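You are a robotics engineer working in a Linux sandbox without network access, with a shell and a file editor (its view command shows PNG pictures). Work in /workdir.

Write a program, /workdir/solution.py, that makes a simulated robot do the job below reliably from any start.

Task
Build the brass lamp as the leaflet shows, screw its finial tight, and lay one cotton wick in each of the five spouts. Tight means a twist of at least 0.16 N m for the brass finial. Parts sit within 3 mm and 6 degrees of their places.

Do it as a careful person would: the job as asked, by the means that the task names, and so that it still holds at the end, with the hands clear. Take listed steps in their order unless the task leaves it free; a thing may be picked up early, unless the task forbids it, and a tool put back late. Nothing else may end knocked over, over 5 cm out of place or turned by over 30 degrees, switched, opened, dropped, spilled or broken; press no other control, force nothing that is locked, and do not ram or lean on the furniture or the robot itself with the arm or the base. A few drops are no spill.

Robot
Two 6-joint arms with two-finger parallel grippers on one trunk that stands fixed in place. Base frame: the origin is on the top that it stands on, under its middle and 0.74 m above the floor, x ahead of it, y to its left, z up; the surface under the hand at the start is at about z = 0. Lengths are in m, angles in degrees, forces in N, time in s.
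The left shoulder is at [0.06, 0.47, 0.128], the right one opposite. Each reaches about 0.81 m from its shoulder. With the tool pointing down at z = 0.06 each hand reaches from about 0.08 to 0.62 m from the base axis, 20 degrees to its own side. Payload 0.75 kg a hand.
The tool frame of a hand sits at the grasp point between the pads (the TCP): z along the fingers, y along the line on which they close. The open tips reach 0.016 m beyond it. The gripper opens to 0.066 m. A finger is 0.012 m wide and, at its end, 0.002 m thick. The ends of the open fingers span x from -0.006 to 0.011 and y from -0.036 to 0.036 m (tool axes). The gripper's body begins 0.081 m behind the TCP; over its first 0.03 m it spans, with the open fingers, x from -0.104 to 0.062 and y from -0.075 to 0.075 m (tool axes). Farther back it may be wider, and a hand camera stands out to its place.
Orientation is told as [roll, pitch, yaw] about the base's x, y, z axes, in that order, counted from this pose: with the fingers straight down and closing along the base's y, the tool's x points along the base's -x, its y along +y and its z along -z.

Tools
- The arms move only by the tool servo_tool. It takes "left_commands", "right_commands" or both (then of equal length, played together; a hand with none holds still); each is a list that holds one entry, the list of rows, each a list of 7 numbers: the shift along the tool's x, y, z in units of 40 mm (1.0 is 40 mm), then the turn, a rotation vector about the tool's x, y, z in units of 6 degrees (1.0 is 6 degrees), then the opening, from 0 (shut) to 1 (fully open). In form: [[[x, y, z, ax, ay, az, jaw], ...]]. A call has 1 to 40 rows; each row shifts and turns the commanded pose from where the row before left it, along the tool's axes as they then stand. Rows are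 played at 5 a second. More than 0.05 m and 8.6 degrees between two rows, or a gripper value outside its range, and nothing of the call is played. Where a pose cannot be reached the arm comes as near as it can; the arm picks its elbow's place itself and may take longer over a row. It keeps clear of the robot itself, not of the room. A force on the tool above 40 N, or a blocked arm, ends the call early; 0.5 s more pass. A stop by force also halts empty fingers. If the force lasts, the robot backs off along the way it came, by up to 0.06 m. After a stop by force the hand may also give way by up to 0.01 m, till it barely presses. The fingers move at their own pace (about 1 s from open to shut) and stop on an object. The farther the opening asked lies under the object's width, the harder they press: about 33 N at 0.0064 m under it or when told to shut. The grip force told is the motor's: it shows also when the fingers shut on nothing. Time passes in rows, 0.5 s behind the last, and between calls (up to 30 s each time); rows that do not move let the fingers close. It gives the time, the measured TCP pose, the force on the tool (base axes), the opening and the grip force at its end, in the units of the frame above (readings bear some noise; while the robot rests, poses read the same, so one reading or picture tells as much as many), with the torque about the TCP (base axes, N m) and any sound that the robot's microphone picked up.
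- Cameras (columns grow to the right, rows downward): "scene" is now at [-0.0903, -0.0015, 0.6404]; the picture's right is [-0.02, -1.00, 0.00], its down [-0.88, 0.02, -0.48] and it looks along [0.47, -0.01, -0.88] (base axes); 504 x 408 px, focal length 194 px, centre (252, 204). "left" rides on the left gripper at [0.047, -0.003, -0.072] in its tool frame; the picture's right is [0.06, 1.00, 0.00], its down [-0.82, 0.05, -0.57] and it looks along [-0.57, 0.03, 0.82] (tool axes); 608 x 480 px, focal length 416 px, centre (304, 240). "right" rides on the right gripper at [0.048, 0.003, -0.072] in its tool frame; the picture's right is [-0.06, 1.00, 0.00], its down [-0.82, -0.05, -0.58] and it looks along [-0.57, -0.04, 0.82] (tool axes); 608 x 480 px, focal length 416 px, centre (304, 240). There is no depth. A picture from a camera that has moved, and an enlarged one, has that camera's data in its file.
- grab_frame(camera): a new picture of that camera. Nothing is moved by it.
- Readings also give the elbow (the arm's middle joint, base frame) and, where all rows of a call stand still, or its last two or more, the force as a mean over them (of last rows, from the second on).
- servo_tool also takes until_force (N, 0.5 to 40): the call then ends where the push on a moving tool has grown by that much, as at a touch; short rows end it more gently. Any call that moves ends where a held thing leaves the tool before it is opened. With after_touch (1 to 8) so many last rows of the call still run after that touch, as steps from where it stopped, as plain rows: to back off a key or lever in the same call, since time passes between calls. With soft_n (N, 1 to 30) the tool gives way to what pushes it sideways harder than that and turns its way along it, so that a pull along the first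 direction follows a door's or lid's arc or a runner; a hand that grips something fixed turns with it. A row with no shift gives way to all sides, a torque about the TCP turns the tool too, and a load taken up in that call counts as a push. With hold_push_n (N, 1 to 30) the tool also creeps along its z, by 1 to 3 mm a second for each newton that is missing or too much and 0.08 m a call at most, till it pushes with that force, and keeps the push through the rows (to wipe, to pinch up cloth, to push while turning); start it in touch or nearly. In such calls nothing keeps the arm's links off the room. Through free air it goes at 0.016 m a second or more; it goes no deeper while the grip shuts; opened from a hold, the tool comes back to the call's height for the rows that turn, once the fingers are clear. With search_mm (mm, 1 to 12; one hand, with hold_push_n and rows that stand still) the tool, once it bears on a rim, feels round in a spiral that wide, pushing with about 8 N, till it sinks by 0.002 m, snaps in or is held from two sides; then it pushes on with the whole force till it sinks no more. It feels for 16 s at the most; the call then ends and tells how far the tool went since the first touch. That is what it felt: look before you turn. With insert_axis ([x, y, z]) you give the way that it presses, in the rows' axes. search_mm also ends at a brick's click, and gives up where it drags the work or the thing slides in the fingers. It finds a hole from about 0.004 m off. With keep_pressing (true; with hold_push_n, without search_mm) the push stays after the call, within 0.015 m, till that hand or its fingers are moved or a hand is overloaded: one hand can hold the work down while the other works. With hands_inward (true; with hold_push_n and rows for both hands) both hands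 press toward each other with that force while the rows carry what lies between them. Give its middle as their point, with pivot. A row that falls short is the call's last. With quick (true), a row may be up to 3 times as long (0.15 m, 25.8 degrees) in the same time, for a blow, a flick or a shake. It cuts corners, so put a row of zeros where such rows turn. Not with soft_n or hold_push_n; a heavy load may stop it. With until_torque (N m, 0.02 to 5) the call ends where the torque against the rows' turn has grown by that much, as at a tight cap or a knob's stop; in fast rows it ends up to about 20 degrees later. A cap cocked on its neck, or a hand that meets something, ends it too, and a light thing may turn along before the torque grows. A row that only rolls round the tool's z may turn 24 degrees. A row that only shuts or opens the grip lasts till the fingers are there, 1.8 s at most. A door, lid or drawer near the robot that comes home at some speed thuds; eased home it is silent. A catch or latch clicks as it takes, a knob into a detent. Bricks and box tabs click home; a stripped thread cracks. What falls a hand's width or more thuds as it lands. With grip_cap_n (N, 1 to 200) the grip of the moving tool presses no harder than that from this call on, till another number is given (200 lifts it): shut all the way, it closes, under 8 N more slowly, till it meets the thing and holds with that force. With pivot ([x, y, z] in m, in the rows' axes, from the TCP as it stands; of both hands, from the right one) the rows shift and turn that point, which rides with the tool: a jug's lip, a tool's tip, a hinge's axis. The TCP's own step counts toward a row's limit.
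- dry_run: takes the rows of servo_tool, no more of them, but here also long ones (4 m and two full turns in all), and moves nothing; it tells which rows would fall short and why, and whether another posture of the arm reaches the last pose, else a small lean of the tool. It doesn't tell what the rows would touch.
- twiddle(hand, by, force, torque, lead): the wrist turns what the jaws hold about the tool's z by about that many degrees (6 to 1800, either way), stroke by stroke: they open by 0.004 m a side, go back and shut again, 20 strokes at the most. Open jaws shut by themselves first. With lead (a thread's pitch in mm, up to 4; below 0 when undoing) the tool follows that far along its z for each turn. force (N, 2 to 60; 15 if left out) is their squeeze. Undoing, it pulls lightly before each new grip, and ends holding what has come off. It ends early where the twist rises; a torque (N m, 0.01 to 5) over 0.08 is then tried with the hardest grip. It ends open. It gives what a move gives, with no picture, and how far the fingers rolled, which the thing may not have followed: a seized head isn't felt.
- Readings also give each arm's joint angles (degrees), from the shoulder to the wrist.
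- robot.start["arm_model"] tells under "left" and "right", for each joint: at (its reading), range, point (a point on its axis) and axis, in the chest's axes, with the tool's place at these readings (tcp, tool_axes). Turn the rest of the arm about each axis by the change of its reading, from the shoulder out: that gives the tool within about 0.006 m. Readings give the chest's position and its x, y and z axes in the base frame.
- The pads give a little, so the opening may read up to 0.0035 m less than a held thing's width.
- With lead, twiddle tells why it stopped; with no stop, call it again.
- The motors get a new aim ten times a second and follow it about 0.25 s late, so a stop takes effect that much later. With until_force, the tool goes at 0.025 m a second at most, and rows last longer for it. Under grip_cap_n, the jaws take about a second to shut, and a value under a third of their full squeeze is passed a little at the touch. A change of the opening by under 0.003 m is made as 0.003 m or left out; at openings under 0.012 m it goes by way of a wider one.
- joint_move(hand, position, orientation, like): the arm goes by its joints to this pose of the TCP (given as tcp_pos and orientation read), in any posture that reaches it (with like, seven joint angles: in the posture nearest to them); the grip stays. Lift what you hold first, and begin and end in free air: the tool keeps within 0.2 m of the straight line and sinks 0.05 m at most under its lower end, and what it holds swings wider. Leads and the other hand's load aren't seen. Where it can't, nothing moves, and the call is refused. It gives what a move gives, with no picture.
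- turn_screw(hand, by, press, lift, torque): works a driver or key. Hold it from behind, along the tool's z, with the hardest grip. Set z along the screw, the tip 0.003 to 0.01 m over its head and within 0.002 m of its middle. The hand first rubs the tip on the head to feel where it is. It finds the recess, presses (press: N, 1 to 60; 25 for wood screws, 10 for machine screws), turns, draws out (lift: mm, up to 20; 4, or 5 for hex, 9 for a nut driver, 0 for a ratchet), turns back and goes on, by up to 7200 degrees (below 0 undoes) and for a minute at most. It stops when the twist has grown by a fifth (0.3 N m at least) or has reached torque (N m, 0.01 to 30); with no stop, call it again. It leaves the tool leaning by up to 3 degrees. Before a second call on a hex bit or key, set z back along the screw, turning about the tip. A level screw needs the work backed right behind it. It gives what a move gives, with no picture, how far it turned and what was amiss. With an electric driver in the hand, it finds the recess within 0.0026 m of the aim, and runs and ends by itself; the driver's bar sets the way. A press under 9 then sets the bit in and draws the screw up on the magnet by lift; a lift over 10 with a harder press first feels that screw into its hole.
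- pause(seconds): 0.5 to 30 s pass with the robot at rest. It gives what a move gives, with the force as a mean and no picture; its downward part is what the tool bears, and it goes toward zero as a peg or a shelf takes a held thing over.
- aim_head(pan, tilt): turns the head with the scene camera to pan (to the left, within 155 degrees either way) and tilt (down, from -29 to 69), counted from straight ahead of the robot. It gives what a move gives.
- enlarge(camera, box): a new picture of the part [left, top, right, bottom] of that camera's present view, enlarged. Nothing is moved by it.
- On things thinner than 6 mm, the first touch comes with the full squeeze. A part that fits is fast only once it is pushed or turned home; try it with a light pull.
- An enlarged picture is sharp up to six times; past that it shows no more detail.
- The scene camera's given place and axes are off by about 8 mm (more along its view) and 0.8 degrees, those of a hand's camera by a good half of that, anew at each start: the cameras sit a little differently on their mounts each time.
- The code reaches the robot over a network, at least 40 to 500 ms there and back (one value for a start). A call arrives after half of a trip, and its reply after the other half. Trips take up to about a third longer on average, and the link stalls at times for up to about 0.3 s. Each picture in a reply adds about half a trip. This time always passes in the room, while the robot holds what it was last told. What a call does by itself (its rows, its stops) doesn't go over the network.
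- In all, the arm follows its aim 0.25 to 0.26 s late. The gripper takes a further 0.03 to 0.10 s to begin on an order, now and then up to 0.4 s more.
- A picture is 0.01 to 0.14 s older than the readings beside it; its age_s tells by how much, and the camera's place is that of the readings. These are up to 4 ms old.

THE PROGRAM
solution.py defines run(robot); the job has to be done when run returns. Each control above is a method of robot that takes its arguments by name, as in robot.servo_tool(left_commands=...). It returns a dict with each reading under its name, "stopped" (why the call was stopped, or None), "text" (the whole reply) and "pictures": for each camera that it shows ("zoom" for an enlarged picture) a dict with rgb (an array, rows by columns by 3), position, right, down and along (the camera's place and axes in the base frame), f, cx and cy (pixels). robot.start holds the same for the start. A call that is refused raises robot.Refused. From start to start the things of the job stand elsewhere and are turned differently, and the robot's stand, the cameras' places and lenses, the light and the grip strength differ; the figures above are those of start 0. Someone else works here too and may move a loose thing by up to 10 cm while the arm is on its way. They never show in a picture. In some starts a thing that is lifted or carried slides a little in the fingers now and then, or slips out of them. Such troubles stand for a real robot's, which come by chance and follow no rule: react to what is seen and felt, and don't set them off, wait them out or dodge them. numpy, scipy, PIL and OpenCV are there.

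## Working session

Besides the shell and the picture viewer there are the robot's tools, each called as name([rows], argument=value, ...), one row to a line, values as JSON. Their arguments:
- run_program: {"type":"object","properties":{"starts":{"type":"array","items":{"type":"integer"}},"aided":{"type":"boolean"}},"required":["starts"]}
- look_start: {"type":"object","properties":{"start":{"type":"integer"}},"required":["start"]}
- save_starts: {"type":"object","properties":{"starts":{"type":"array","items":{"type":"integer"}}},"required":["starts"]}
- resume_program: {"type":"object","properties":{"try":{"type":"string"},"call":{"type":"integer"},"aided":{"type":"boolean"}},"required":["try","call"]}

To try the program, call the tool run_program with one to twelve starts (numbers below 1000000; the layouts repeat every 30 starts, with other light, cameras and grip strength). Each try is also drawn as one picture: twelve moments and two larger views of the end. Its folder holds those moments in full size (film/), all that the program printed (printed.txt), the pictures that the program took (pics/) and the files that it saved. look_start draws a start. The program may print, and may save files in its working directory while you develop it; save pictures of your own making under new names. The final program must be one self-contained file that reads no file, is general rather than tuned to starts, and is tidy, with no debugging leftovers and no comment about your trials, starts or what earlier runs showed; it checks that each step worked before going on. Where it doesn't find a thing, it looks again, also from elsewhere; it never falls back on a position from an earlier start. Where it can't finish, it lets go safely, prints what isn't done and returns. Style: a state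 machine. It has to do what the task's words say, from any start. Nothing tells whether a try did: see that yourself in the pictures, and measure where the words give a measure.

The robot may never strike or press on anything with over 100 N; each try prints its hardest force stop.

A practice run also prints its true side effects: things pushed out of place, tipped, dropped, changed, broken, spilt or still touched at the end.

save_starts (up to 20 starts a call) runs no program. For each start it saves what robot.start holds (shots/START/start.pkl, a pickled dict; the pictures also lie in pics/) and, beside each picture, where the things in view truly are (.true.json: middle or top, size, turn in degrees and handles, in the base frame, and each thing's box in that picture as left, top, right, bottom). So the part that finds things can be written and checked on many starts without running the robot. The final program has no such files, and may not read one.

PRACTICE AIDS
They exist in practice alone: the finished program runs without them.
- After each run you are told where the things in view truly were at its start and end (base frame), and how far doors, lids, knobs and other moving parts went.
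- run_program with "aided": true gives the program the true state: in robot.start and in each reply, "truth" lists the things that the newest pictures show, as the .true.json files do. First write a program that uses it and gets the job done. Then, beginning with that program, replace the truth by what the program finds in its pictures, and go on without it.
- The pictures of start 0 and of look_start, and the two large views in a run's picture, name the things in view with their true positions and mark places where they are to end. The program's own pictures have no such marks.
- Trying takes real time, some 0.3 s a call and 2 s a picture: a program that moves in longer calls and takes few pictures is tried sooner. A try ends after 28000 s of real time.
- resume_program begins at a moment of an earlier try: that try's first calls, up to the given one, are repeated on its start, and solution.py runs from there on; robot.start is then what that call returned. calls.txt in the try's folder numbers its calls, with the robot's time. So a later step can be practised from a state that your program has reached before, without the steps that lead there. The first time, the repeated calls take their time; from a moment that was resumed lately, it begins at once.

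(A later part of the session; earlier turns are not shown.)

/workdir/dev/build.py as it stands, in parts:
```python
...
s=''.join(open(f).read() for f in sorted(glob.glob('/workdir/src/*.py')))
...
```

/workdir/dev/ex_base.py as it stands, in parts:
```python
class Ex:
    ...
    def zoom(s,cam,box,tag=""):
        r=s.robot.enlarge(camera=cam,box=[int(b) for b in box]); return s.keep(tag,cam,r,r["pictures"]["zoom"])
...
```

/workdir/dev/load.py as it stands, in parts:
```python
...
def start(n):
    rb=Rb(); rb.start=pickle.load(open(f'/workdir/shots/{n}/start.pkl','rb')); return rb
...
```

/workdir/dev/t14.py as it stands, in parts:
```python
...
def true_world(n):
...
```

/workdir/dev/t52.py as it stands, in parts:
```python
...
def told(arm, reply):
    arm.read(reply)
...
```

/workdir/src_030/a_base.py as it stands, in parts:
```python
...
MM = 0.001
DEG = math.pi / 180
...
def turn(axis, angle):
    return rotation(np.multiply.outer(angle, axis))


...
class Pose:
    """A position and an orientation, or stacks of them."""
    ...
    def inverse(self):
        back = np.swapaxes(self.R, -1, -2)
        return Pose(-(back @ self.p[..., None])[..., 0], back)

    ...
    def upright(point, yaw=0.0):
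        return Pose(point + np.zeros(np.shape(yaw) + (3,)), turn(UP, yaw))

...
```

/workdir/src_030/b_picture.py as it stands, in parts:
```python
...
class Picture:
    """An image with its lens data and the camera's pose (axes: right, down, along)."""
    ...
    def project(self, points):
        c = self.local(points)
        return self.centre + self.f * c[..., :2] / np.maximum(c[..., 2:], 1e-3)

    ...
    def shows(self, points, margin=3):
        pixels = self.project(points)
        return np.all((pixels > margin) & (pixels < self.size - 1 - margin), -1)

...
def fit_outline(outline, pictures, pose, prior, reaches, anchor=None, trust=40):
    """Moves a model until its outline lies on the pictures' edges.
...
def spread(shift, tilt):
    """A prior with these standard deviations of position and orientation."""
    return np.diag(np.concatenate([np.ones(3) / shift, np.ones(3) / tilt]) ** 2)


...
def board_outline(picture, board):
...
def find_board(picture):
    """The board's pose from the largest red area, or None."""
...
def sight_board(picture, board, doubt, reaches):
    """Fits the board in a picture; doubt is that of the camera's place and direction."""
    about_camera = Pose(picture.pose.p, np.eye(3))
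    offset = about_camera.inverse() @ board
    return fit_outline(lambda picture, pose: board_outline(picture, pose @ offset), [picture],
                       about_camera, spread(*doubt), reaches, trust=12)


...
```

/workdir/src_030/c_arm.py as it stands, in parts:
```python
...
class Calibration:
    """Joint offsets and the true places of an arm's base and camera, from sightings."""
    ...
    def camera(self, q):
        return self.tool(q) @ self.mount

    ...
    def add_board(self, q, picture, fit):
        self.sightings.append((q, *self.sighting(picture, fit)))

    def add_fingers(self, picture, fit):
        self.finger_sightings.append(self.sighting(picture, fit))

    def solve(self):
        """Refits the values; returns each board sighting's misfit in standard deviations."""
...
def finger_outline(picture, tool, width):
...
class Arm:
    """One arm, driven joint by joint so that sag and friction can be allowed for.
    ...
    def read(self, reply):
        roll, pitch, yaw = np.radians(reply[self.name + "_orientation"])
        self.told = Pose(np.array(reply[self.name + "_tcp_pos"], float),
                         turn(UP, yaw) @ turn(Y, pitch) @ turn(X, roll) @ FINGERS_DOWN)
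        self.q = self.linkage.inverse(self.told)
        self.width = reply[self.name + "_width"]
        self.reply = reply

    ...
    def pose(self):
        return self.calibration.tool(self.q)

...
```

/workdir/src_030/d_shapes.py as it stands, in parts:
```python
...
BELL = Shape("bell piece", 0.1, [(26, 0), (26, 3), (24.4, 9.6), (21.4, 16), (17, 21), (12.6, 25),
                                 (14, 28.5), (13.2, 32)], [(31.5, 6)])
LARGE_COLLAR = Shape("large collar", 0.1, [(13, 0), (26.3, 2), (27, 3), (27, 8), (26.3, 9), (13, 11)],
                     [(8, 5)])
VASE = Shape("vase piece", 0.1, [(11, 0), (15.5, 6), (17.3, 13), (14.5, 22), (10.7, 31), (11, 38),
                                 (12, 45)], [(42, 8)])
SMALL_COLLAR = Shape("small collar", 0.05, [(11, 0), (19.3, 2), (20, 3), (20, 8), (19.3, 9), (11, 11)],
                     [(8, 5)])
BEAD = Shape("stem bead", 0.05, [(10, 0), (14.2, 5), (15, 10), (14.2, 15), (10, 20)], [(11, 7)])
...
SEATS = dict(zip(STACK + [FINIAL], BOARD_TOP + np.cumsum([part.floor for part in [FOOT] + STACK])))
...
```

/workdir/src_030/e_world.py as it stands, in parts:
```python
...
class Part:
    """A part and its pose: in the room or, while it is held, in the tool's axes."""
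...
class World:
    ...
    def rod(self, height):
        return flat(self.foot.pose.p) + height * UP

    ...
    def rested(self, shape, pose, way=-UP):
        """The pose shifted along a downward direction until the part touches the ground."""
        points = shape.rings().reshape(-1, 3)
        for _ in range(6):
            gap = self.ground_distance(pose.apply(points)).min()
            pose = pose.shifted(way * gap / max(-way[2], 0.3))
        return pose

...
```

View /workdir/runs/030_start122/film.png

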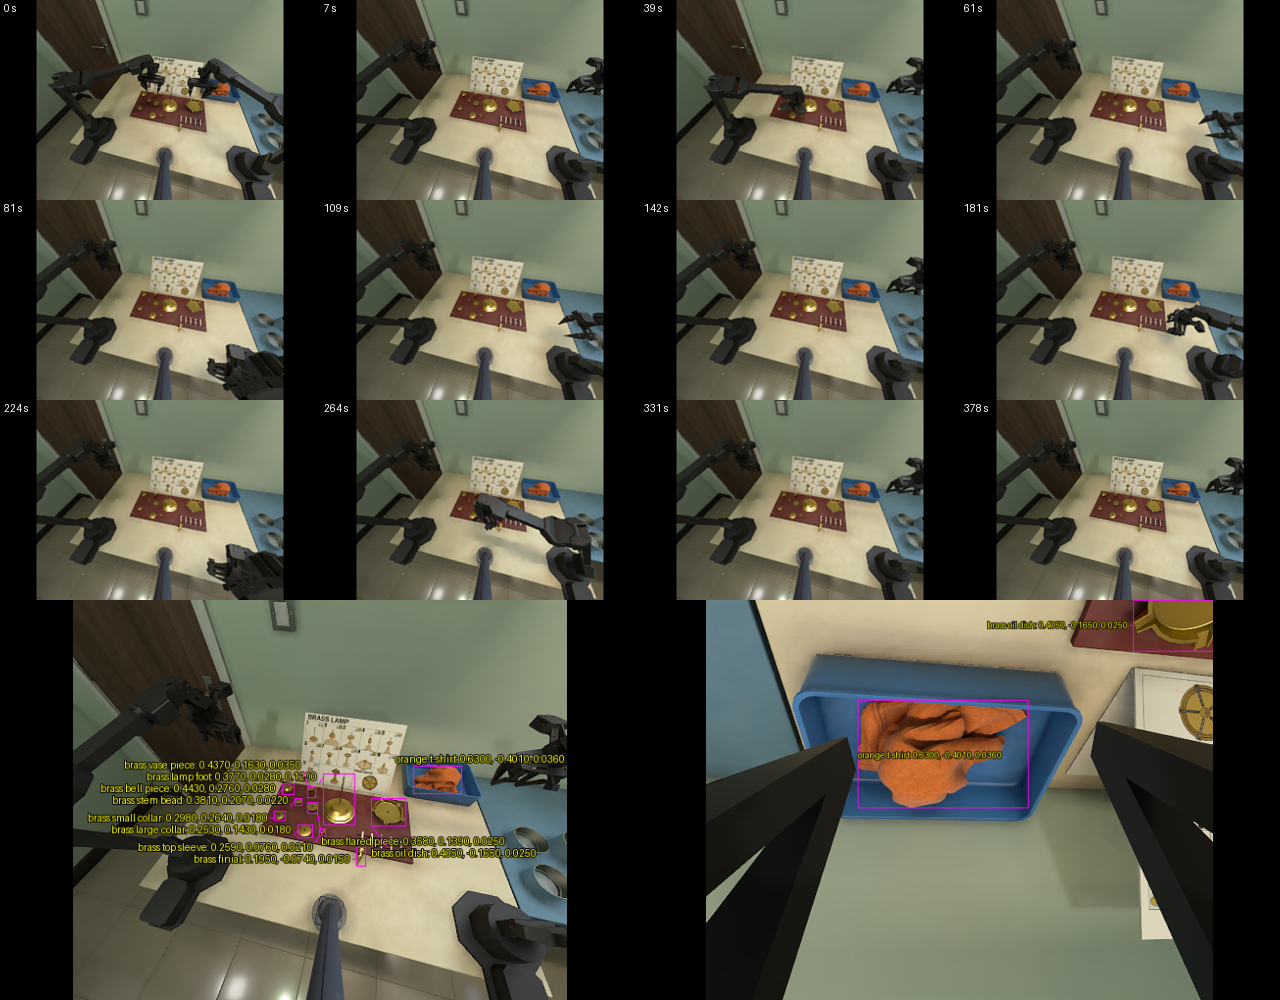

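View /workdir/runs/030_start123/film.png

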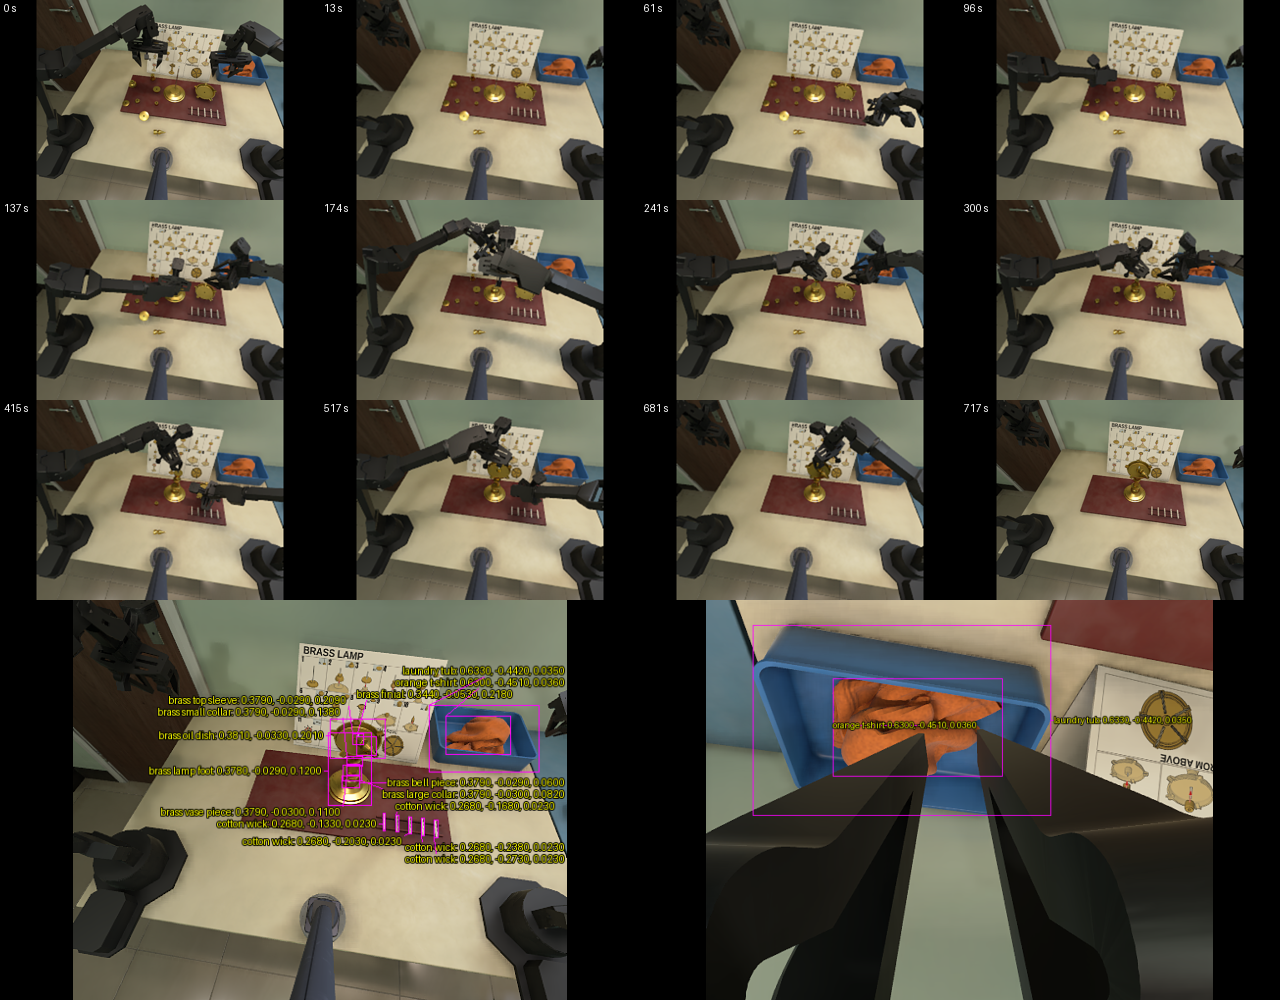

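View /workdir/runs/030_start126/film.png

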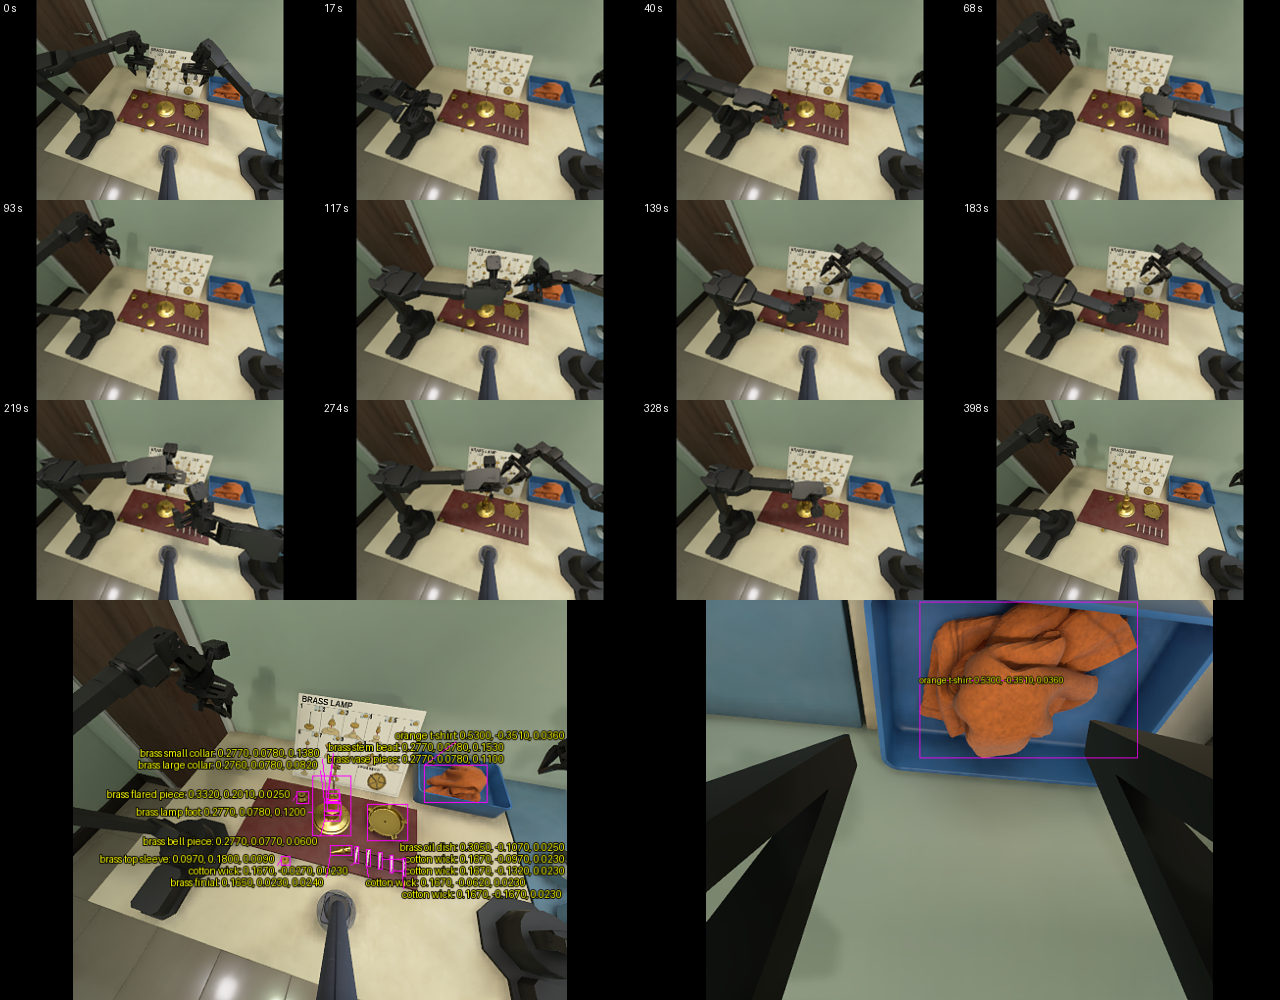

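```bash
cd /workdir; ls runs/030_start122/pics | head -50 | tr '\n' ' '; cat runs/030_start122/pics/$(ls runs/030_start122/pics | grep json | sed -n 12p); echo; sed -n 1,50p runs/030_start122/calls.txt | cut -c1-110; grep -n "class Calibration" -A92 src/c_arm.py src/b_picture.py | grep -v "# dev" | cut -d- -f3- ; grep -n "def sight_board" -A22 src/*.py | cut -d- -f3-
```

```text
000_left.json 000_left.png 000_right.json 000_right.png 000_scene.json 000_scene.png 001_scene.json 001_scene.png 007_scene.json 007_scene.png 010_zoom.json 010_zoom.png 011_zoom.json 011_zoom.png 012_zoom.json 012_zoom.png 015_left.json 015_left.png 017_left.json 017_left.png 020_left.json 020_left.png 023_left.json 023_left.png 026_left.json 026_left.png 028_left.json 028_left.png 031_left.json 031_left.png 035_right.json 035_right.png 037_right.json 037_right.png 040_right.json 040_right.png 042_right.json 042_right.png 047_right.json 047_right.png 050_right.json 050_right.png 052_right.json 052_right.png 059_zoom.json 059_zoom.png 060_zoom.json 060_zoom.png 061_zoom.json 061_zoom.png {"position": [0.4205, 0.1959, 0.285], "right": [0.8348, 0.5503, 0.0096], "down": [0.4947, -0.7577, 0.4258], "along": [0.2416, -0.3507, -0.9047], "f": 416.0, "cx": 304.0, "cy": 240.0, "age_s": 0.021}
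1 0.1 s grab_frame
2 1.2 s joint_move
3 3.6 s servo_tool
4 4.6 s joint_move
5 7.3 s servo_tool
6 7.3 s grab_frame
7 8.5 s servo_tool
8 9.5 s servo_tool
9 9.6 s enlarge
10 9.7 s enlarge
11 9.9 s enlarge
12 18.1 s servo_tool
13 18.2 s grab_frame
14 21.5 s servo_tool
15 21.6 s grab_frame
16 25.9 s servo_tool
17 25.9 s grab_frame
18 32.2 s servo_tool
19 32.3 s grab_frame
20 38.6 s servo_tool
21 38.7 s grab_frame
22 41.4 s servo_tool
23 41.5 s grab_frame
24 45.9 s servo_tool
25 46.0 s grab_frame
26 50.8 s servo_tool
27 54.2 s servo_tool
28 54.3 s grab_frame
29 57.2 s servo_tool
30 57.3 s grab_frame
31 61.1 s servo_tool
32 61.2 s grab_frame
33 66.0 s servo_tool
34 66.2 s grab_frame
35 75.4 s servo_tool
36 76.6 s servo_tool
37 76.7 s grab_frame
38 81.0 s servo_tool
39 81.1 s grab_frame
40 85.5 s servo_tool
41 85.6 s grab_frame
42 87.2 s pause
43 88.3 s pause
44 89.3 s servo_tool
45 93.8 s servo_tool
46 93.8 s enlarge
47 94.0 s enlarge
48 94.2 s enlarge
49 101.3 s servo_tool
50 101.4 s grab_frame
src/c_arm.py:75:class Calibration:
    """Joint offsets and the true places of an arm's base and camera, from sightings."""
    DOUBT = np.concatenate([np.array([1.0, 0.5, 0.5, 2.5, 2.0, 2.5]) * DEG,
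                            [0.012, 0.012, 0.0015], np.array([0.35, 0.35, 1.0]) * DEG,
                            [0.005, 0.004, 0.005], np.array([0.5, 0.5, 0.7]) * DEG])

    def __init__(self, linkage, mount):
        self.linkage, self.told_mount = linkage, mount
        self.sightings, self.finger_sightings = [], []
        self.set(np.zeros(18))

    def set(self, values):
        self.values, self.offsets, self.shift = values, values[:6], values[6:9]
        pivot = Pose(self.linkage.shoulder, np.eye(3))
        self.base = pivot.nudged(values[6:12]) @ pivot.inverse()
        self.mount = self.told_mount.nudged(values[12:])

    def tool(self, q):
        return self.base @ self.linkage.forward(q + self.offsets)

    def joints(self, pose):
        return self.linkage.inverse(self.base.inverse() @ pose) - self.offsets

    def camera(self, q):
        return self.tool(q) @ self.mount

    @staticmethod
    def sighting(picture, fit):
        """The camera pose that a fit found, and weights for departures from it."""
        values, vectors = np.linalg.eigh(fit.information + np.eye(6))
        root = np.sqrt(np.maximum(values, 1))
        pose = corrected_camera(picture, fit)
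        return pose.p, pose.R, root[:, None] * vectors.T, vectors.T @ fit.pull / root

    def add_board(self, q, picture, fit):
        self.sightings.append((q, *self.sighting(picture, fit)))

    def add_fingers(self, picture, fit):
        self.finger_sightings.append(self.sighting(picture, fit))

    def solve(self):
        """Refits the values; returns each board sighting's misfit in standard deviations."""
        boards = [np.array(column) for column in zip(*self.sightings)]
        fingers = [np.array(column) for column in zip(*self.finger_sightings)]

        def misfit(camera, p, R, weights, pull):
            return (weights @ camera.minus(Pose(p, R))[..., None])[..., 0] + pull

        def residuals(scaled):
            self.set(scaled * self.DOUBT)
            parts = [scaled]
            if fingers:
                parts.append(misfit(self.mount, *fingers).ravel() / math.sqrt(len(fingers[0])))
            if boards:
                parts.append(misfit(self.camera(boards[0]), *boards[1:]).ravel())
            return np.concatenate(parts)

        result = least_squares(residuals, self.values / self.DOUBT, loss="soft_l1", f_scale=2,
                               max_nfev=25, ftol=1e-4)
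        self.set(result.x * self.DOUBT)
        return norm(misfit(self.camera(boards[0]), *boards[1:])) if boards else np.zeros(0)


def finger_outline(picture, tool, width):
    eye = tool.inverse().at(picture.pose.p)
    for side in (-1, 1):
        corners = (FINGER + [0, width / 2, 0]) * [1, side, 1]
        for a, b, outward in ((0, 1, X + side * Y), (2, 3, UP - side * Y), (3, 4, -X - side * Y)):
            along = corners[b] - corners[a]
            points = corners[a] + np.outer(np.linspace(0.12, 0.88, 6 if a == 2 else 14), along)
            yield tool.apply(points), sight_normals(eye, points, along, outward) @ tool.R.T, finger_edge


class Arm:
    """One arm, driven joint by joint so that sag and friction can be allowed for.

    A joint rests anywhere in a band about its command. The band's two ends are predicted
    from the weight on the joint; the command itself is tracked from call to call.
    """
    SAG = np.array([0, 0.19, 0.12, 0.95, 0.42, 0]) * DEG
    DRAG = np.array([0, 0.09, 0, 0, 0, 0]) * DEG
    STICK = np.array([0.13, 0.53, 0.41, 0.08, 0.18, 0.14]) * DEG

    def __init__(self, robot, name):
        self.robot, self.name = robot, name
        start = robot.start
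        self.linkage = Linkage(start["arm_model"][name], np.array(start["chest position"]))
        self.side = np.sign(self.linkage.shoulder[1])
        self.held = None
        self.calibrated = self.parking = False
        self.bias = np.zeros(3)  # where this arm finds the rod, less where the head sees it
        self.shunned = []  # postures that have given trouble
        self.read(start)
src/b_picture.py:236:def sight_board(picture, board, doubt, reaches):
    """Fits the board in a picture; doubt is that of the camera's place and direction."""
    about_camera = Pose(picture.pose.p, np.eye(3))
    offset = about_camera.inverse() @ board
    return fit_outline(lambda picture, pose: board_outline(picture, pose @ offset), [picture],
                       about_camera, spread(*doubt), reaches, trust=12)


def corrected_camera(picture, fit):
    """The camera pose at which the fitted model would be where it truly is."""
    return Pose(picture.pose.p, np.eye(3)) @ fit.pose.inverse() @ picture.pose
```

```bash
cd /workdir; sed -n 290,365p runs/030_start123/calls.txt | cut -c1-120; ls runs/030_start123/pics | grep -v json | tail -48 | tr '\n' ' '; grep -v "# dev" src/g_plan.py | sed -n 1,260p
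```

```text
290 510.7 s servo_tool
291 512.3 s servo_tool
292 512.4 s enlarge
293 517.4 s servo_tool
294 517.5 s enlarge
295 519.1 s servo_tool
296 520.5 s servo_tool
297 521.7 s servo_tool
298 523.3 s servo_tool
299 526.1 s servo_tool
300 526.2 s enlarge
301 528.0 s servo_tool
302 529.4 s servo_tool
303 530.6 s servo_tool
304 531.8 s servo_tool
305 533.0 s servo_tool
306 534.5 s servo_tool
307 534.6 s enlarge
308 538.1 s servo_tool
309 544.9 s servo_tool
310 545.0 s enlarge
311 546.4 s servo_tool
312 546.5 s enlarge
313 550.9 s servo_tool
314 551.0 s enlarge
315 554.9 s servo_tool
316 555.0 s enlarge
317 556.4 s servo_tool
318 557.5 s servo_tool
319 558.7 s servo_tool
320 560.7 s servo_tool
321 563.6 s servo_tool
322 563.7 s enlarge
323 565.8 s servo_tool
324 567.2 s servo_tool
325 568.0 s servo_tool
326 569.1 s servo_tool
327 569.2 s enlarge
328 572.5 s servo_tool
329 573.8 s servo_tool
330 574.9 s pause
331 576.0 s pause
332 577.1 s servo_tool
333 578.3 s servo_tool
334 581.4 s servo_tool
335 585.5 s servo_tool
336 585.5 s enlarge
337 585.6 s enlarge
338 585.7 s enlarge
339 592.1 s servo_tool
340 592.1 s enlarge
341 593.4 s servo_tool
342 593.5 s enlarge
343 595.7 s servo_tool
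344 596.9 s servo_tool
345 598.0 s pause
346 599.0 s pause
347 600.2 s servo_tool
348 601.6 s servo_tool
349 605.7 s servo_tool
350 605.7 s enlarge
351 605.8 s enlarge
352 606.0 s enlarge
353 613.8 s servo_tool
354 613.9 s enlarge
355 615.0 s servo_tool
356 615.1 s enlarge
357 617.3 s servo_tool
358 618.5 s servo_tool
359 619.6 s pause
360 620.6 s pause
361 622.0 s servo_tool
362 623.4 s servo_tool
363 624.4 s servo_tool
364 628.5 s servo_tool
365 628.6 s enlarge
297_zoom.png 301_zoom.png 309_zoom.png 311_zoom.png 314_zoom.png 316_zoom.png 326_zoom.png 328_zoom.png 333_zoom.png 336_zoom.png 342_zoom.png 349_zoom.png 353_zoom.png 355_zoom.png 357_zoom.png 359_zoom.png 365_zoom.png 370_zoom.png 380_zoom.png 381_zoom.png 382_zoom.png 384_zoom.png 386_zoom.png 395_zoom.png 396_zoom.png 397_zoom.png 399_zoom.png 401_zoom.png 410_zoom.png 411_zoom.png 412_zoom.png 414_zoom.png 416_zoom.png 425_zoom.png 426_zoom.png 427_zoom.png 429_zoom.png 431_zoom.png 440_zoom.png 441_zoom.png 442_zoom.png 445_zoom.png 447_zoom.png 456_zoom.png 457_zoom.png 458_zoom.png 460_zoom.png 462_zoom.png # ---------------------------------------------------------------------------- planning

def posture_cost(arm, q):
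    """Low for postures in which the arm moves freely and precisely, infinite if forbidden."""
    _, _, elbow, forearm, wrist, hand = np.moveaxis(np.abs(q) / DEG, -1, 0)
    cost = (2 * ramp(wrist, 35, 11) + ramp(wrist, 112, 124) + 3 * ramp(elbow, 40, 20)
            + 2 * ramp(elbow, 140, 156) + (forearm / 90) ** 2 + ramp(hand, 130, 171))
    for shunned in arm.shunned:
        cost = cost + 4 * ramp(norm(q - shunned), 45 * DEG, 15 * DEG)
    return np.where(arm.linkage.allows(q, 4 * DEG), cost, np.inf)


def rate(world, arm, stages, width=FULL_OPENING, skip=(), others=None, room=1 * MM):
    """The cost of passing the tool through the stages, each a list of candidate poses.

    It is infinite where a pose is out of reach or leaves less than room to something.
    """
    q = np.stack([arm.joints(stage) for stage in stages], 1)
    cost = posture_cost(arm, q).max(1)
    cost[np.abs(np.diff(q, axis=1)).max((1, 2), initial=0) > 70 * DEG] = np.inf
    for stage in range(len(stages)):
        left = np.nonzero(np.isfinite(cost))[0]
        for some in np.array_split(left, 1 + len(left) // 300) if len(left) else ():
            balls = arm_balls(arm, q[some, stage], width)
            ground, furniture, parts = world.gaps(balls, skip).min(-1)
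            gap = np.minimum.reduce([furniture, parts, own_gap(arm, q[some, stage]) + room + 0.008])
            if others is not None:
                gap = np.minimum(gap, ball_gaps(balls, others).min(-1) - 0.016)
            clear = (gap > room) & (ground > room / 2)
            cost[some] += np.where(clear, 3 * ramp(gap, room + 0.012, room) / len(stages), np.inf)
    return cost


def backed_off(tool, distance=0.05):
    """The pose from which the tool approaches a grasp, and to which it withdraws."""
    return tool.shifted(distance * (0.15 * UP - tool.axis))


@dataclass
class Transfer:
    """How an arm takes a part (grip: the tool in the part's axes) and where it lets it go.

    start is the part's pose, turned by whichever of its symmetries suits the grip. The
    fingers come with the given opening and stop at width.
    """
    cost: float
    arm: Arm
    part: Part
    start: Pose
    grip: Pose
    opening: float
    width: float
    goal: Pose


def plan_transfer(world, arms, part, grasps, goals, goal_costs, hover):
    """The cheapest way to bring a part to one of the goals, coming down from the height hover.

    The fingers open less wide where there is no room for more.
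    """
    shape, best = part.shape, None
    grasps = [(grip, width) for grip, width in grasps
              if np.min(shape.distance(grip.apply(hand_balls(width + 3 * MM)[:, :3]))
                        - hand_balls(width)[:, 3]) > -0.5 * MM]
    grips, width = Pose.stack([grip for grip, _ in grasps]), max(width for _, width in grasps)
    turns = Pose.upright(np.zeros(3), shape.spins())
    if shape.reversible:
        over = Pose(shape.height * UP, turn(X, math.pi)) @ turns
        turns = Pose(np.vstack([turns.p, over.p]), np.vstack([turns.R, over.R]))

    def askew(tools):
        """A cost for fingers that don't close level with each other."""
        return (np.maximum(np.abs(tools.R[:, 2, 1]) - abs(grips.R[0, 2, 1]), 0) / 0.25) ** 2

    def placing_costs(arm, start, grip):
        places = goals @ grip
        rise = np.outer(hover - goals.p[:, 2], UP)
        stages = [places, backed_off(places, shape.withdrawal), places.shifted(rise / 2),
                  places.shifted(rise)]
        way = np.nan_to_num(norm(arm.joints(places) - arm.joints(start @ grip)))
        return goal_costs + askew(places) + rate(world, arm, stages, width + shape.play, [part]) + way / 4

    picks = (part.pose @ turns @ grips[:, None]).flattened()
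    stages = [picks, backed_off(picks, 0.025), backed_off(picks), picks.shifted(0.04 * UP)]
    for opening in (width + 16 * MM, width + 8 * MM)[int(part.in_dish):]:
        for arm in arms:
            crossing = 3 * ramp(-arm.side * part.middle[1], -0.05, 0.2)
            pick_costs = askew(picks) + crossing + rate(world, arm, stages, opening, [part])
            pick_costs = pick_costs.reshape(len(grasps), -1)
            for index in np.argsort(pick_costs.min(1)):
                if pick_costs[index].min() >= (best.cost if best else np.inf):
                    break
                grip, start = grips[index], part.pose @ turns[np.argmin(pick_costs[index])]
                costs = pick_costs[index].min() + placing_costs(arm, start, grip)
                if costs.min() < (best.cost if best else np.inf):
                    best = Transfer(costs.min(), arm, part, start, grip, opening, width,
                                    goals[np.argmin(costs)])
        if best:
            return best
    return None


def spout_costs(world, arms, yaws):
    """For each turn of the dish on the rod, how hard its farthest spout is to reach with a wick."""
    seats = Pose.upright(world.rod(SEATS[DISH] + 0.04), yaws)[:, None] @ WICK_SEATS
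    costs = []
    for tilt, roll in itertools.product((-90, -75, 75, 90), (-20, -10, 0, 10, 20)):
        rolled = Pose.upright(np.zeros(3), (roll + 180 * (tilt < 0)) * DEG)
        tools = seats @ rolled @ next(WICK.grasps([tilt]))[0]
        costs += [posture_cost(arm, arm.joints(tools)) + (roll / 12) ** 2 for arm in arms]
    return np.minimum(np.min(costs, 0), 12).max(1)


def plan_threading(world, arms, part):
    """To the rod; where the hand can't follow all the way, the part slides the rest."""
    slides = np.array([1, 10, 20, 30, 40, 55])[:, None] * MM
    spins = np.arange(0, 360, 10) * DEG
    goals = Pose.upright(world.rod(SEATS[part.shape] + slides[..., None]), spins).flattened()
    costs = slides / 0.012 + (spout_costs(world, arms, spins) if part.shape is DISH else 0 * spins)
    return plan_transfer(world, arms, part, part.shape.grasps(range(-30, 61, 5)), goals,
                         costs.ravel(), ROD_TOP + 0.02)


def plan_wick(world, arms, wick, seat):
    """To its seat in the dish, rolled about its length if that helps.

    Deep grips near the middle are preferred, and a higher drop is the last resort.
    """
    goals = seat @ Pose.upright(np.zeros(3), np.arange(0, 360, 10) * DEG)
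    tilts = [*range(-90, -44, 5), *range(45, 96, 5)]
    grasps, best = list(WICK.grasps(tilts)), None
    for grip, drop, cost in ((0, 0.7, 0), (1, 0.7, 1.5), (2, 0.7, 4), (1, 4, 6), (2, 4, 8), (3, 4, 12)):
        some = grasps[grip * len(tilts):][:len(tilts)]
        if best is None or best.cost > 2 * cost:
            plan = plan_transfer(world, arms, wick, some, goals.shifted(drop * MM * UP), cost,
                                 seat.p[2] + 0.04)
            best = min(filter(None, (best, plan)), key=lambda plan: plan.cost, default=None)
    return best


@dataclass
class Stroke:
    """How an arm turns the finial: with the tool at this tilt, half either way from a heading."""
    arm: Arm
    tilt: int
    yaw: float
    half: float

    @property
    def step(self):
        """The turn per row that keeps the wrist at an easy pace."""
        return min(22 * DEG, 0.065 / max(math.sin(self.tilt * DEG), 0.01))

    @property
    def pace(self):
        return self.half / (20 + 4 * self.half / self.step)

    def tool(self, point):
        """The tool's pose in the middle of a stroke, with the finial's foot at that point."""
        return Pose.upright(point, self.yaw) @ next(FINIAL.grasps([self.tilt]))[0]


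def plan_strokes(world, arms, skip):
    """The longest sweep about the rod for each arm and each tilt, the quickest first."""
    yaws, strokes = np.arange(0, 360, 5) * DEG, []
    for arm in arms:
        for tilt in range(0, 41, 5):
            stages = [Stroke(arm, tilt, yaws, 0).tool(world.rod(height))
                      for height in (ROD_TOP + 5 * MM, SEATS[FINIAL])]
            q = arm.joints(stages[0])
            free = np.isfinite(rate(world, arm, stages, 2 * FINIAL.radius + FINIAL.play, skip))
            free &= (q[:, 2] > 27 * DEG) & (q[:, 4] > 20 * DEG)
            onward = free & np.roll(free, -1) & (np.abs(np.roll(q, -1, 0) - q).max(1) < 15 * DEG)
            runs = [np.argmin(np.roll(onward, -first)) for first in range(len(yaws))]
            half = min(max(runs) * 2.5 * DEG, 150 * DEG)
            if half > 15 * DEG:
                strokes.append(Stroke(arm, tilt, yaws[np.argmax(runs)] + max(runs) * 2.5 * DEG, half))
    return sorted(strokes, key=lambda stroke: -stroke.pace)


def plan_screwing(world, stroke, part):
    """To the rod's tip, held as the stroke needs it."""
    goals = Pose.upright(world.rod(ROD_TOP), np.array([stroke.yaw]))
    return plan_transfer(world, [stroke.arm], part, [next(FINIAL.grasps([stroke.tilt]))], goals, 0.0,
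                         ROD_TOP + 0.02)


def free_spots(world, part, taker, count=10):
    """Roomy places on the board, near the lamp or near the arm that is to take the part next."""
    grid = np.stack(np.meshgrid(np.arange(-0.1, 0.091, 0.03), np.arange(-0.24, 0.241, 0.03), BOARD_TOP), -1)
    spots = world.board.apply(grid.reshape(-1, 3))
    size = max(part.shape.radius, part.shape.height / 2) + 0.01
    gap = np.minimum(world.parts_distance(spots + 0.015 * UP, [part]), world.rails_distance(spots)) - size
    cost = 2 * ramp(gap, 0.045, 0) + norm(flat(spots - world.foot.pose.p)) / 0.15
    if taker:
        cost += 8 * ramp(norm(flat(spots - taker.linkage.shoulder)), 0.35, 0.65)
    order = [index for index in np.argsort(cost) if gap[index] > 0]
    chosen = []
    for index in order:
        if len(chosen) < count and all(norm(spots[index] - spots[other]) > 0.05 for other in chosen):
            chosen.append(index)
    return spots[chosen], cost[chosen]


def plan_standing(world, arms, part, taker=None):
    """To a free place on the board, upright."""
    spots, costs = free_spots(world, part, taker)
    goals = Pose.upright(spots[:, None], np.arange(0, 360, 20) * DEG).flattened()
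    return plan_transfer(world, arms, part, part.shape.grasps(range(-60, 71, 5)), goals,
                         np.repeat(costs, 18), 0.06)


def plan_laying(world, arms, part, taker=None):
    """To a free place, on its side with its top toward a shoulder, where it is easily stood up."""
    shape, goals, goal_costs = part.shape, [], []
    tilt = shape.rests[np.argmin(np.abs(shape.rests - math.pi / 2))]
    for spot, cost in zip(*free_spots(world, part, taker)):
        toward = min((arm.linkage.shoulder - spot for arm in arms), key=norm)
        for yaw in math.atan2(toward[1], toward[0]) + np.array([-30, 30]) * DEG:
            for spin in (0, math.pi):
                axes = turn(UP, yaw) @ turn(Y, tilt) @ turn(UP, spin)
                goals.append(world.rested(shape, Pose(spot + 0.03 * UP - axes @ shape.middle, axes)))
                goal_costs.append(cost)
    return plan_transfer(world, arms, part, shape.grasps(range(-170, 181, 10)), Pose.stack(goals),
                         np.array(goal_costs), 0.07)


def rolled(pose, angles):
    """The poses of an overturned dish that rolls over the edge across from its first spout."""
    return pose @ Pose(DISH.EDGE, turn(Y, angles)) @ Pose(-DISH.EDGE, np.eye(3))


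def rolling_tools(pose, grip, count):
    """The tool's poses for rolling the dish past its balance, pressed lightly on its edge.

    The hand turns with the dish at first; later the spout turns between the fingers.
    """
    angles = np.linspace(0, 140 * DEG, count)
    hinges = rolled(pose, angles).apply(DISH.HINGE - np.outer(np.sin(angles) ** 2, 4 * MM * X)[:, None])
    axes = pose.R @ turn(Y, 40 * DEG * np.tanh(angles / (40 * DEG))) @ grip.R
    return Pose(hinges[:, 0] - axes @ grip.inverse().at(DISH.HINGE), axes)


def plan_rolling(world, arms, dish):
    """Finds the spout by which an overturned dish is best rolled upright, on to free ground."""
    plans, opening = [], DISH.HINGE_WIDTH + 12 * MM
    for spin, lean, yaw, depth in itertools.product(DISH.spins(), range(-30, 46, 15), (0, math.pi), (7, 3.5)):
        start, axes = dish.pose @ Pose.upright(np.zeros(3), spin), turn(Y, -lean * DEG) @ turn(UP, yaw)
        grip = Pose(DISH.HINGE - axes @ (FINGERTIP - (depth - abs(lean) / 20) * MM * UP), axes)
        way, tools = rolled(start, np.radians([60, 90, 120, 150, 180])), rolling_tools(start, grip, 6)
        room = world.gaps(moved_balls(way, DISH.balls()), [dish])[1:].min()
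        stages = [Pose.stack([tool]) for tool in (backed_off(tools[0]), *(tools[k] for k in range(6)))]
        for arm in arms if world.in_work_area(way.p[-1]) else ():
            cost = rate(world, arm, stages, opening, [dish])[0] + 20 * ramp(room, 0.01, -0.05)
            plans.append(Transfer(cost + abs(lean) / 30 - depth / 2, arm, dish, start, grip, opening,
                                  DISH.HINGE_WIDTH, way[-1]))
    return min((plan for plan in plans if plan.cost < np.inf), key=lambda plan: plan.cost, default=None)


def viewpoints(arm, targets, yaws, tilts, distances, dip=0.0):
```

```bash
cd /workdir; python dev/build.py >/dev/null; cat > dev/t86.py <<'EOF'
exec(open('/workdir/dev/t14.py').read().split("if __name__")[0])
import json
tag=sys.argv[1]; d='/workdir/runs/'+tag+'/pics/'
def data(n):
    j=json.load(open(d+n+'.json')); j['rgb']=cv2.imread(d+n+'.png')[...,::-1].copy(); return j
names=sorted(f[:-4] for f in os.listdir(d) if f.endswith('.png'))
rb=start(int(tag.split('start')[1])%30)
board=find_board(Picture(data([n for n in names if 'scene' in n][2]))); print('board',board.p,board.R[:2,0])
ims=[]
for side in ('left','right'):
    arm=Arm(rb,side); ns=[n for n in names if side in n][1:]
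    for k in range(0,min(len(ns),14),7):
        c=Calibration(arm.linkage,arm.calibration.told_mount); views=[]
        def sight(q,picture,sure):
            picture.pose=c.camera(q)
            fit=sight_board(picture,board,*(((0.004,1*DEG),(15,6,3)) if sure else ((0.012,3*DEG),(60,25,8,4,3))))
            if fit.support*fit.count>15: c.add_board(q,picture,fit)
            return round(fit.support,2),fit.count
        out=[]
        for n in ns[k:k+7]:
            picture=Picture(data(n)); q=arm.linkage.inverse(picture.told@c.told_mount.inverse())
            picture.pose=c.mount; eye=Pose(picture.pose.p,np.eye(3))
            fit=fit_outline(lambda picture,pose: finger_outline(picture,pose@eye.inverse(),0.066),[picture],eye,spread(0.006,0.8*DEG),(40,20,8,4,3),trust=4)
            if fit.support>0.4: c.add_fingers(picture,fit); c.solve()
            views.append((q,picture)); out.append((round(fit.support,2),sight(*views[-1],len(c.sightings)>3))); c.solve()
        for _ in range(2):
            c.sightings=[]; o=[sight(*v,True) for v in views]; m=c.solve()
        print(side,out,'\n  again',o,'\n  misfits',m,'\n  values',c.values/c.DOUBT,flush=True)
        if side=='right' and k==0:
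            for q,p in views:
                im=p.rgb.copy(); p.pose=c.camera(q)
                for pts,_,_ in board_outline(p,board):
                    for x in p.project(pts[p.shows(pts)]): cv2.circle(im,tuple(np.int32(x).tolist()),3,(0,255,0),-1)
                ims.append(im)
ims+= [ims[0]*0]; cv2.imwrite('/workdir/pics/cal122.png',cv2.resize(np.vstack([np.hstack(ims[:4]),np.hstack(ims[4:8])]),None,fx=.7,fy=.7)[...,::-1])
EOF
cat > dev/t87.py <<'EOF'
exec(open('/workdir/dev/t14.py').read().split("if __name__")[0])
W=true_world(6); rb=start(6); arms=[Arm(rb,h) for h in('left','right')]
for p in list(W.loose):
    if p.shape in (BELL,LARGE_COLLAR,VASE,SMALL_COLLAR,BEAD): W.loose.remove(p); W.built.append(Part(p.shape,Pose.upright(W.rod(SEATS[p.shape]))))
part=[p for p in W.loose if 'flared' in p.shape.name][0]; s=part.shape; print(s.height,s.profile/MM,s.rests,s.reversible)
for R in (np.eye(3),turn(X,math.pi)):
    part.pose=W.rested(s,Pose(np.array([.332,.201,.025])-R@s.middle,R))
    for f in (plan_threading,plan_standing,plan_laying):
        p=f(W,arms,part); print(R[2,2],f.__name__,p and (p.cost,p.arm.name),flush=True)
EOF
(OMP_NUM_THREADS=1 python dev/t87.py > /tmp/t87.txt 2>&1 &); OMP_NUM_THREADS=1 python dev/t86.py 030_start122; python - <<'EOF'
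import cv2,numpy as np
d='/workdir/runs/030_start123/pics/'
a=[cv2.resize(cv2.imread(d+'%03d_zoom.png'%n),(456,360)) for n in (342,349,353,355,357,359,365,370)]
import glob
f=sorted(glob.glob('/workdir/runs/030_start126/pics/*zoom.png'))[-2]
a+= [cv2.resize(cv2.imread(d+'%03d_zoom.png'%n),(456,360)) for n in (380,384,386)]+[cv2.resize(cv2.imread(f),(456,360))]
cv2.imwrite('/workdir/pics/f123.png',np.vstack([np.hstack(a[k:k+4]) for k in (0,4,8)]))
EOF
cat /tmp/t87.txt; grep -n "def grasps" -B2 -A26 src/d_shapes.py | cut -d- -f2-; grep -n "FLARE" src/d_shapes.py
```

```text
board [0.33 0.04 0.  ] [1.   0.01]
left [(0.96, (0.59, 82)), (0.84, (0.65, 60)), (1.0, (0.78, 112)), (0.97, (0.89, 93)), (0.89, (0.7, 54)), (0.96, (1.0, 32)), (0.72, (0.73, 53))] 
  again [(0.74, 73), (0.65, 63), (0.78, 111), (0.89, 93), (0.7, 54), (1.0, 31), (0.7, 53)] 
  misfits [0.71 0.33 0.72 0.59 1.17 0.56 0.52] 
  values [-0.05  0.1  -0.85  0.91 -1.06  0.36 -2.62  0.5   0.46  0.28  0.79 -0.05  0.65 -0.32 -1.12 -1.02 -0.12 -0.34]
right [(0.89, (0.73, 122)), (0.89, (0.74, 62)), (0.79, (0.25, 46)), (1.0, (0.6, 41)), (0.97, (0.6, 123)), (0.95, (0.22, 54)), (1.0, (0.67, 22))] 
  again [(0.75, 122), (0.74, 63), (0.28, 53), (0.58, 46), (0.59, 125), (0.22, 54), (0.68, 22)] 
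  misfits [1.23 1.73 5.93 7.8 ] 
  values [ 0.84 -3.47 16.85  0.56 -4.02  0.15 -0.42 -2.39 20.02  1.41  0.16  0.84 -0.65 -1.17 -0.25 -1.04  4.74  0.09]
right [(0.84, (0.73, 119)), (0.77, (0.76, 62)), (0.8, (0.27, 44)), (0.96, (0.6, 42)), (0.98, (0.6, 123)), (0.86, (0.21, 56)), (1.0, (0.66, 21))] 
  again [(0.75, 118), (0.75, 63), (0.3, 52), (0.61, 46), (0.6, 125), (0.21, 56), (0.62, 21)] 
  misfits [1.18 1.73 1.64 6.5  7.56] 
  values [ 0.97 -4.33 17.05  0.66 -3.89  0.26 -0.14 -2.32 18.68  1.32 -0.21  0.97 -0.66 -1.21 -0.26 -1.19  4.87 -0.04]
0.025 [[13.  0.]
 [13.  8.]
 [22. 20.]
 [22. 25.]] [0.   1.15 3.14] False
1.0 plan_threading (np.float64(0.2968322590429893), 'left')
1.0 plan_standing (np.float64(1.08077439864425), 'left')
        return np.column_stack([points, np.full(len(points), self.radius / 4)])

155:    def grasps(self, tilts):
        """Tool poses in the part's axes for these tilts (degrees), and the fingers' width."""
        for height, overshoot in self.grips:
            for tilt in tilts:
                axes = tool_axes(0.0, tilt * DEG)
                yield (Pose(height * UP - axes @ (FINGERTIP - overshoot * UP), axes),
                       2 * self.radius_at(height))

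    def spins(self):
        """The turns about its axis that leave the part looking the same."""
        return np.arange(0, 360, 10) * DEG


class Dish(Shape):
    """The oil dish: a bowl with five spouts, which is held by its slanting wall."""
    SPOUT_AXES = turn(UP, np.arange(5) * 72 * DEG)
    # One side of a spout: root and tip of its upper edge, tip and root of its lower edge.
    SPOUT = np.array([[57.3, 8, 24.8], [68.6, 6.6, 22.7], [68.8, 6.6, 18.4], [55, 8, 16]]) * MM
    BOWL = np.array([(54.2, 25), (50, 13)])
    WALL, WALL_SLANT = np.array([54.3, 0, 20.5]) * MM, 23 * DEG
    # To roll it over: where a spout is held, its width there, and the edge that stays on the ground.
    HINGE, HINGE_WIDTH, EDGE = np.array([64, 0, 20]) * MM, 15 * MM, np.array([-59, 0, 23]) * MM

    def resting_axes(self):
        return (turn(UP, yaw * DEG) @ turn(Y, tilt) for tilt in (0, math.pi) for yaw in range(0, 72, 6))

    def distance(self, points):
-
        return super().lumps() + [spout @ axes.T for axes in self.SPOUT_AXES]

219:    def grasps(self, tilts):
        for between in (29 * DEG, 43 * DEG):
            wall = Pose.upright(np.zeros(3), between) @ Pose(self.WALL, turn(Y, self.WALL_SLANT))
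            for tilt in tilts:
                for yaw in (-90 * DEG, 90 * DEG) if abs(tilt) < 42 else ():
                    axes = tool_axes(yaw, tilt * DEG)
                    yield wall @ Pose(-axes @ (FINGERTIP - 6 * MM * UP), axes), 4 * MM

    def spins(self):
        return np.arange(5) * 72 * DEG


FOOT = Shape("foot", 1.0, [(66, 0), (66, 5), (60.5, 6.5), (60, 11), (45, 18), (28, 28), (28, 32)],
             holes=(0, 0))
BELL = Shape("bell piece", 0.1, [(26, 0), (26, 3), (24.4, 9.6), (21.4, 16), (17, 21), (12.6, 25),
                                 (14, 28.5), (13.2, 32)], [(31.5, 6)])
LARGE_COLLAR = Shape("large collar", 0.1, [(13, 0), (26.3, 2), (27, 3), (27, 8), (26.3, 9), (13, 11)],
                     [(8, 5)])
VASE = Shape("vase piece", 0.1, [(11, 0), (15.5, 6), (17.3, 13), (14.5, 22), (10.7, 31), (11, 38),
                                 (12, 45)], [(42, 8)])
SMALL_COLLAR = Shape("small collar", 0.05, [(11, 0), (19.3, 2), (20, 3), (20, 8), (19.3, 9), (11, 11)],
                     [(8, 5)])
BEAD = Shape("stem bead", 0.05, [(10, 0), (14.2, 5), (15, 10), (14.2, 15), (10, 20)], [(11, 7)])
FLARED = Shape("flared piece", 0.05, [(13, 0), (13, 8), (22, 20), (22, 25)], [(22.5, 8)])
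DISH = Dish("oil dish", 0.2, [(23.8, 0), (25.7, 6), (51, 10), (55.5, 17.5), (58, 25)],
            hollow=[*Dish.BOWL.tolist(), (49, 12), (0, 12)])
SLEEVE = Shape("top sleeve", 0.03, [(10, 0), (11.5, 2.5), (11.5, 15.5), (10, 18)], [(11, 6)])
242:FLARED = Shape("flared piece", 0.05, [(13, 0), (13, 8), (22, 20), (22, 25)], [(22.5, 8)])
251:STACK = [BELL, LARGE_COLLAR, VASE, SMALL_COLLAR, BEAD, FLARED, DISH, SLEEVE]
[ WARN:0@4.339] global loadsave.cpp:1063 imwrite_ Unsupported depth image for selected encoder is fallbacked to CV_8U.
```

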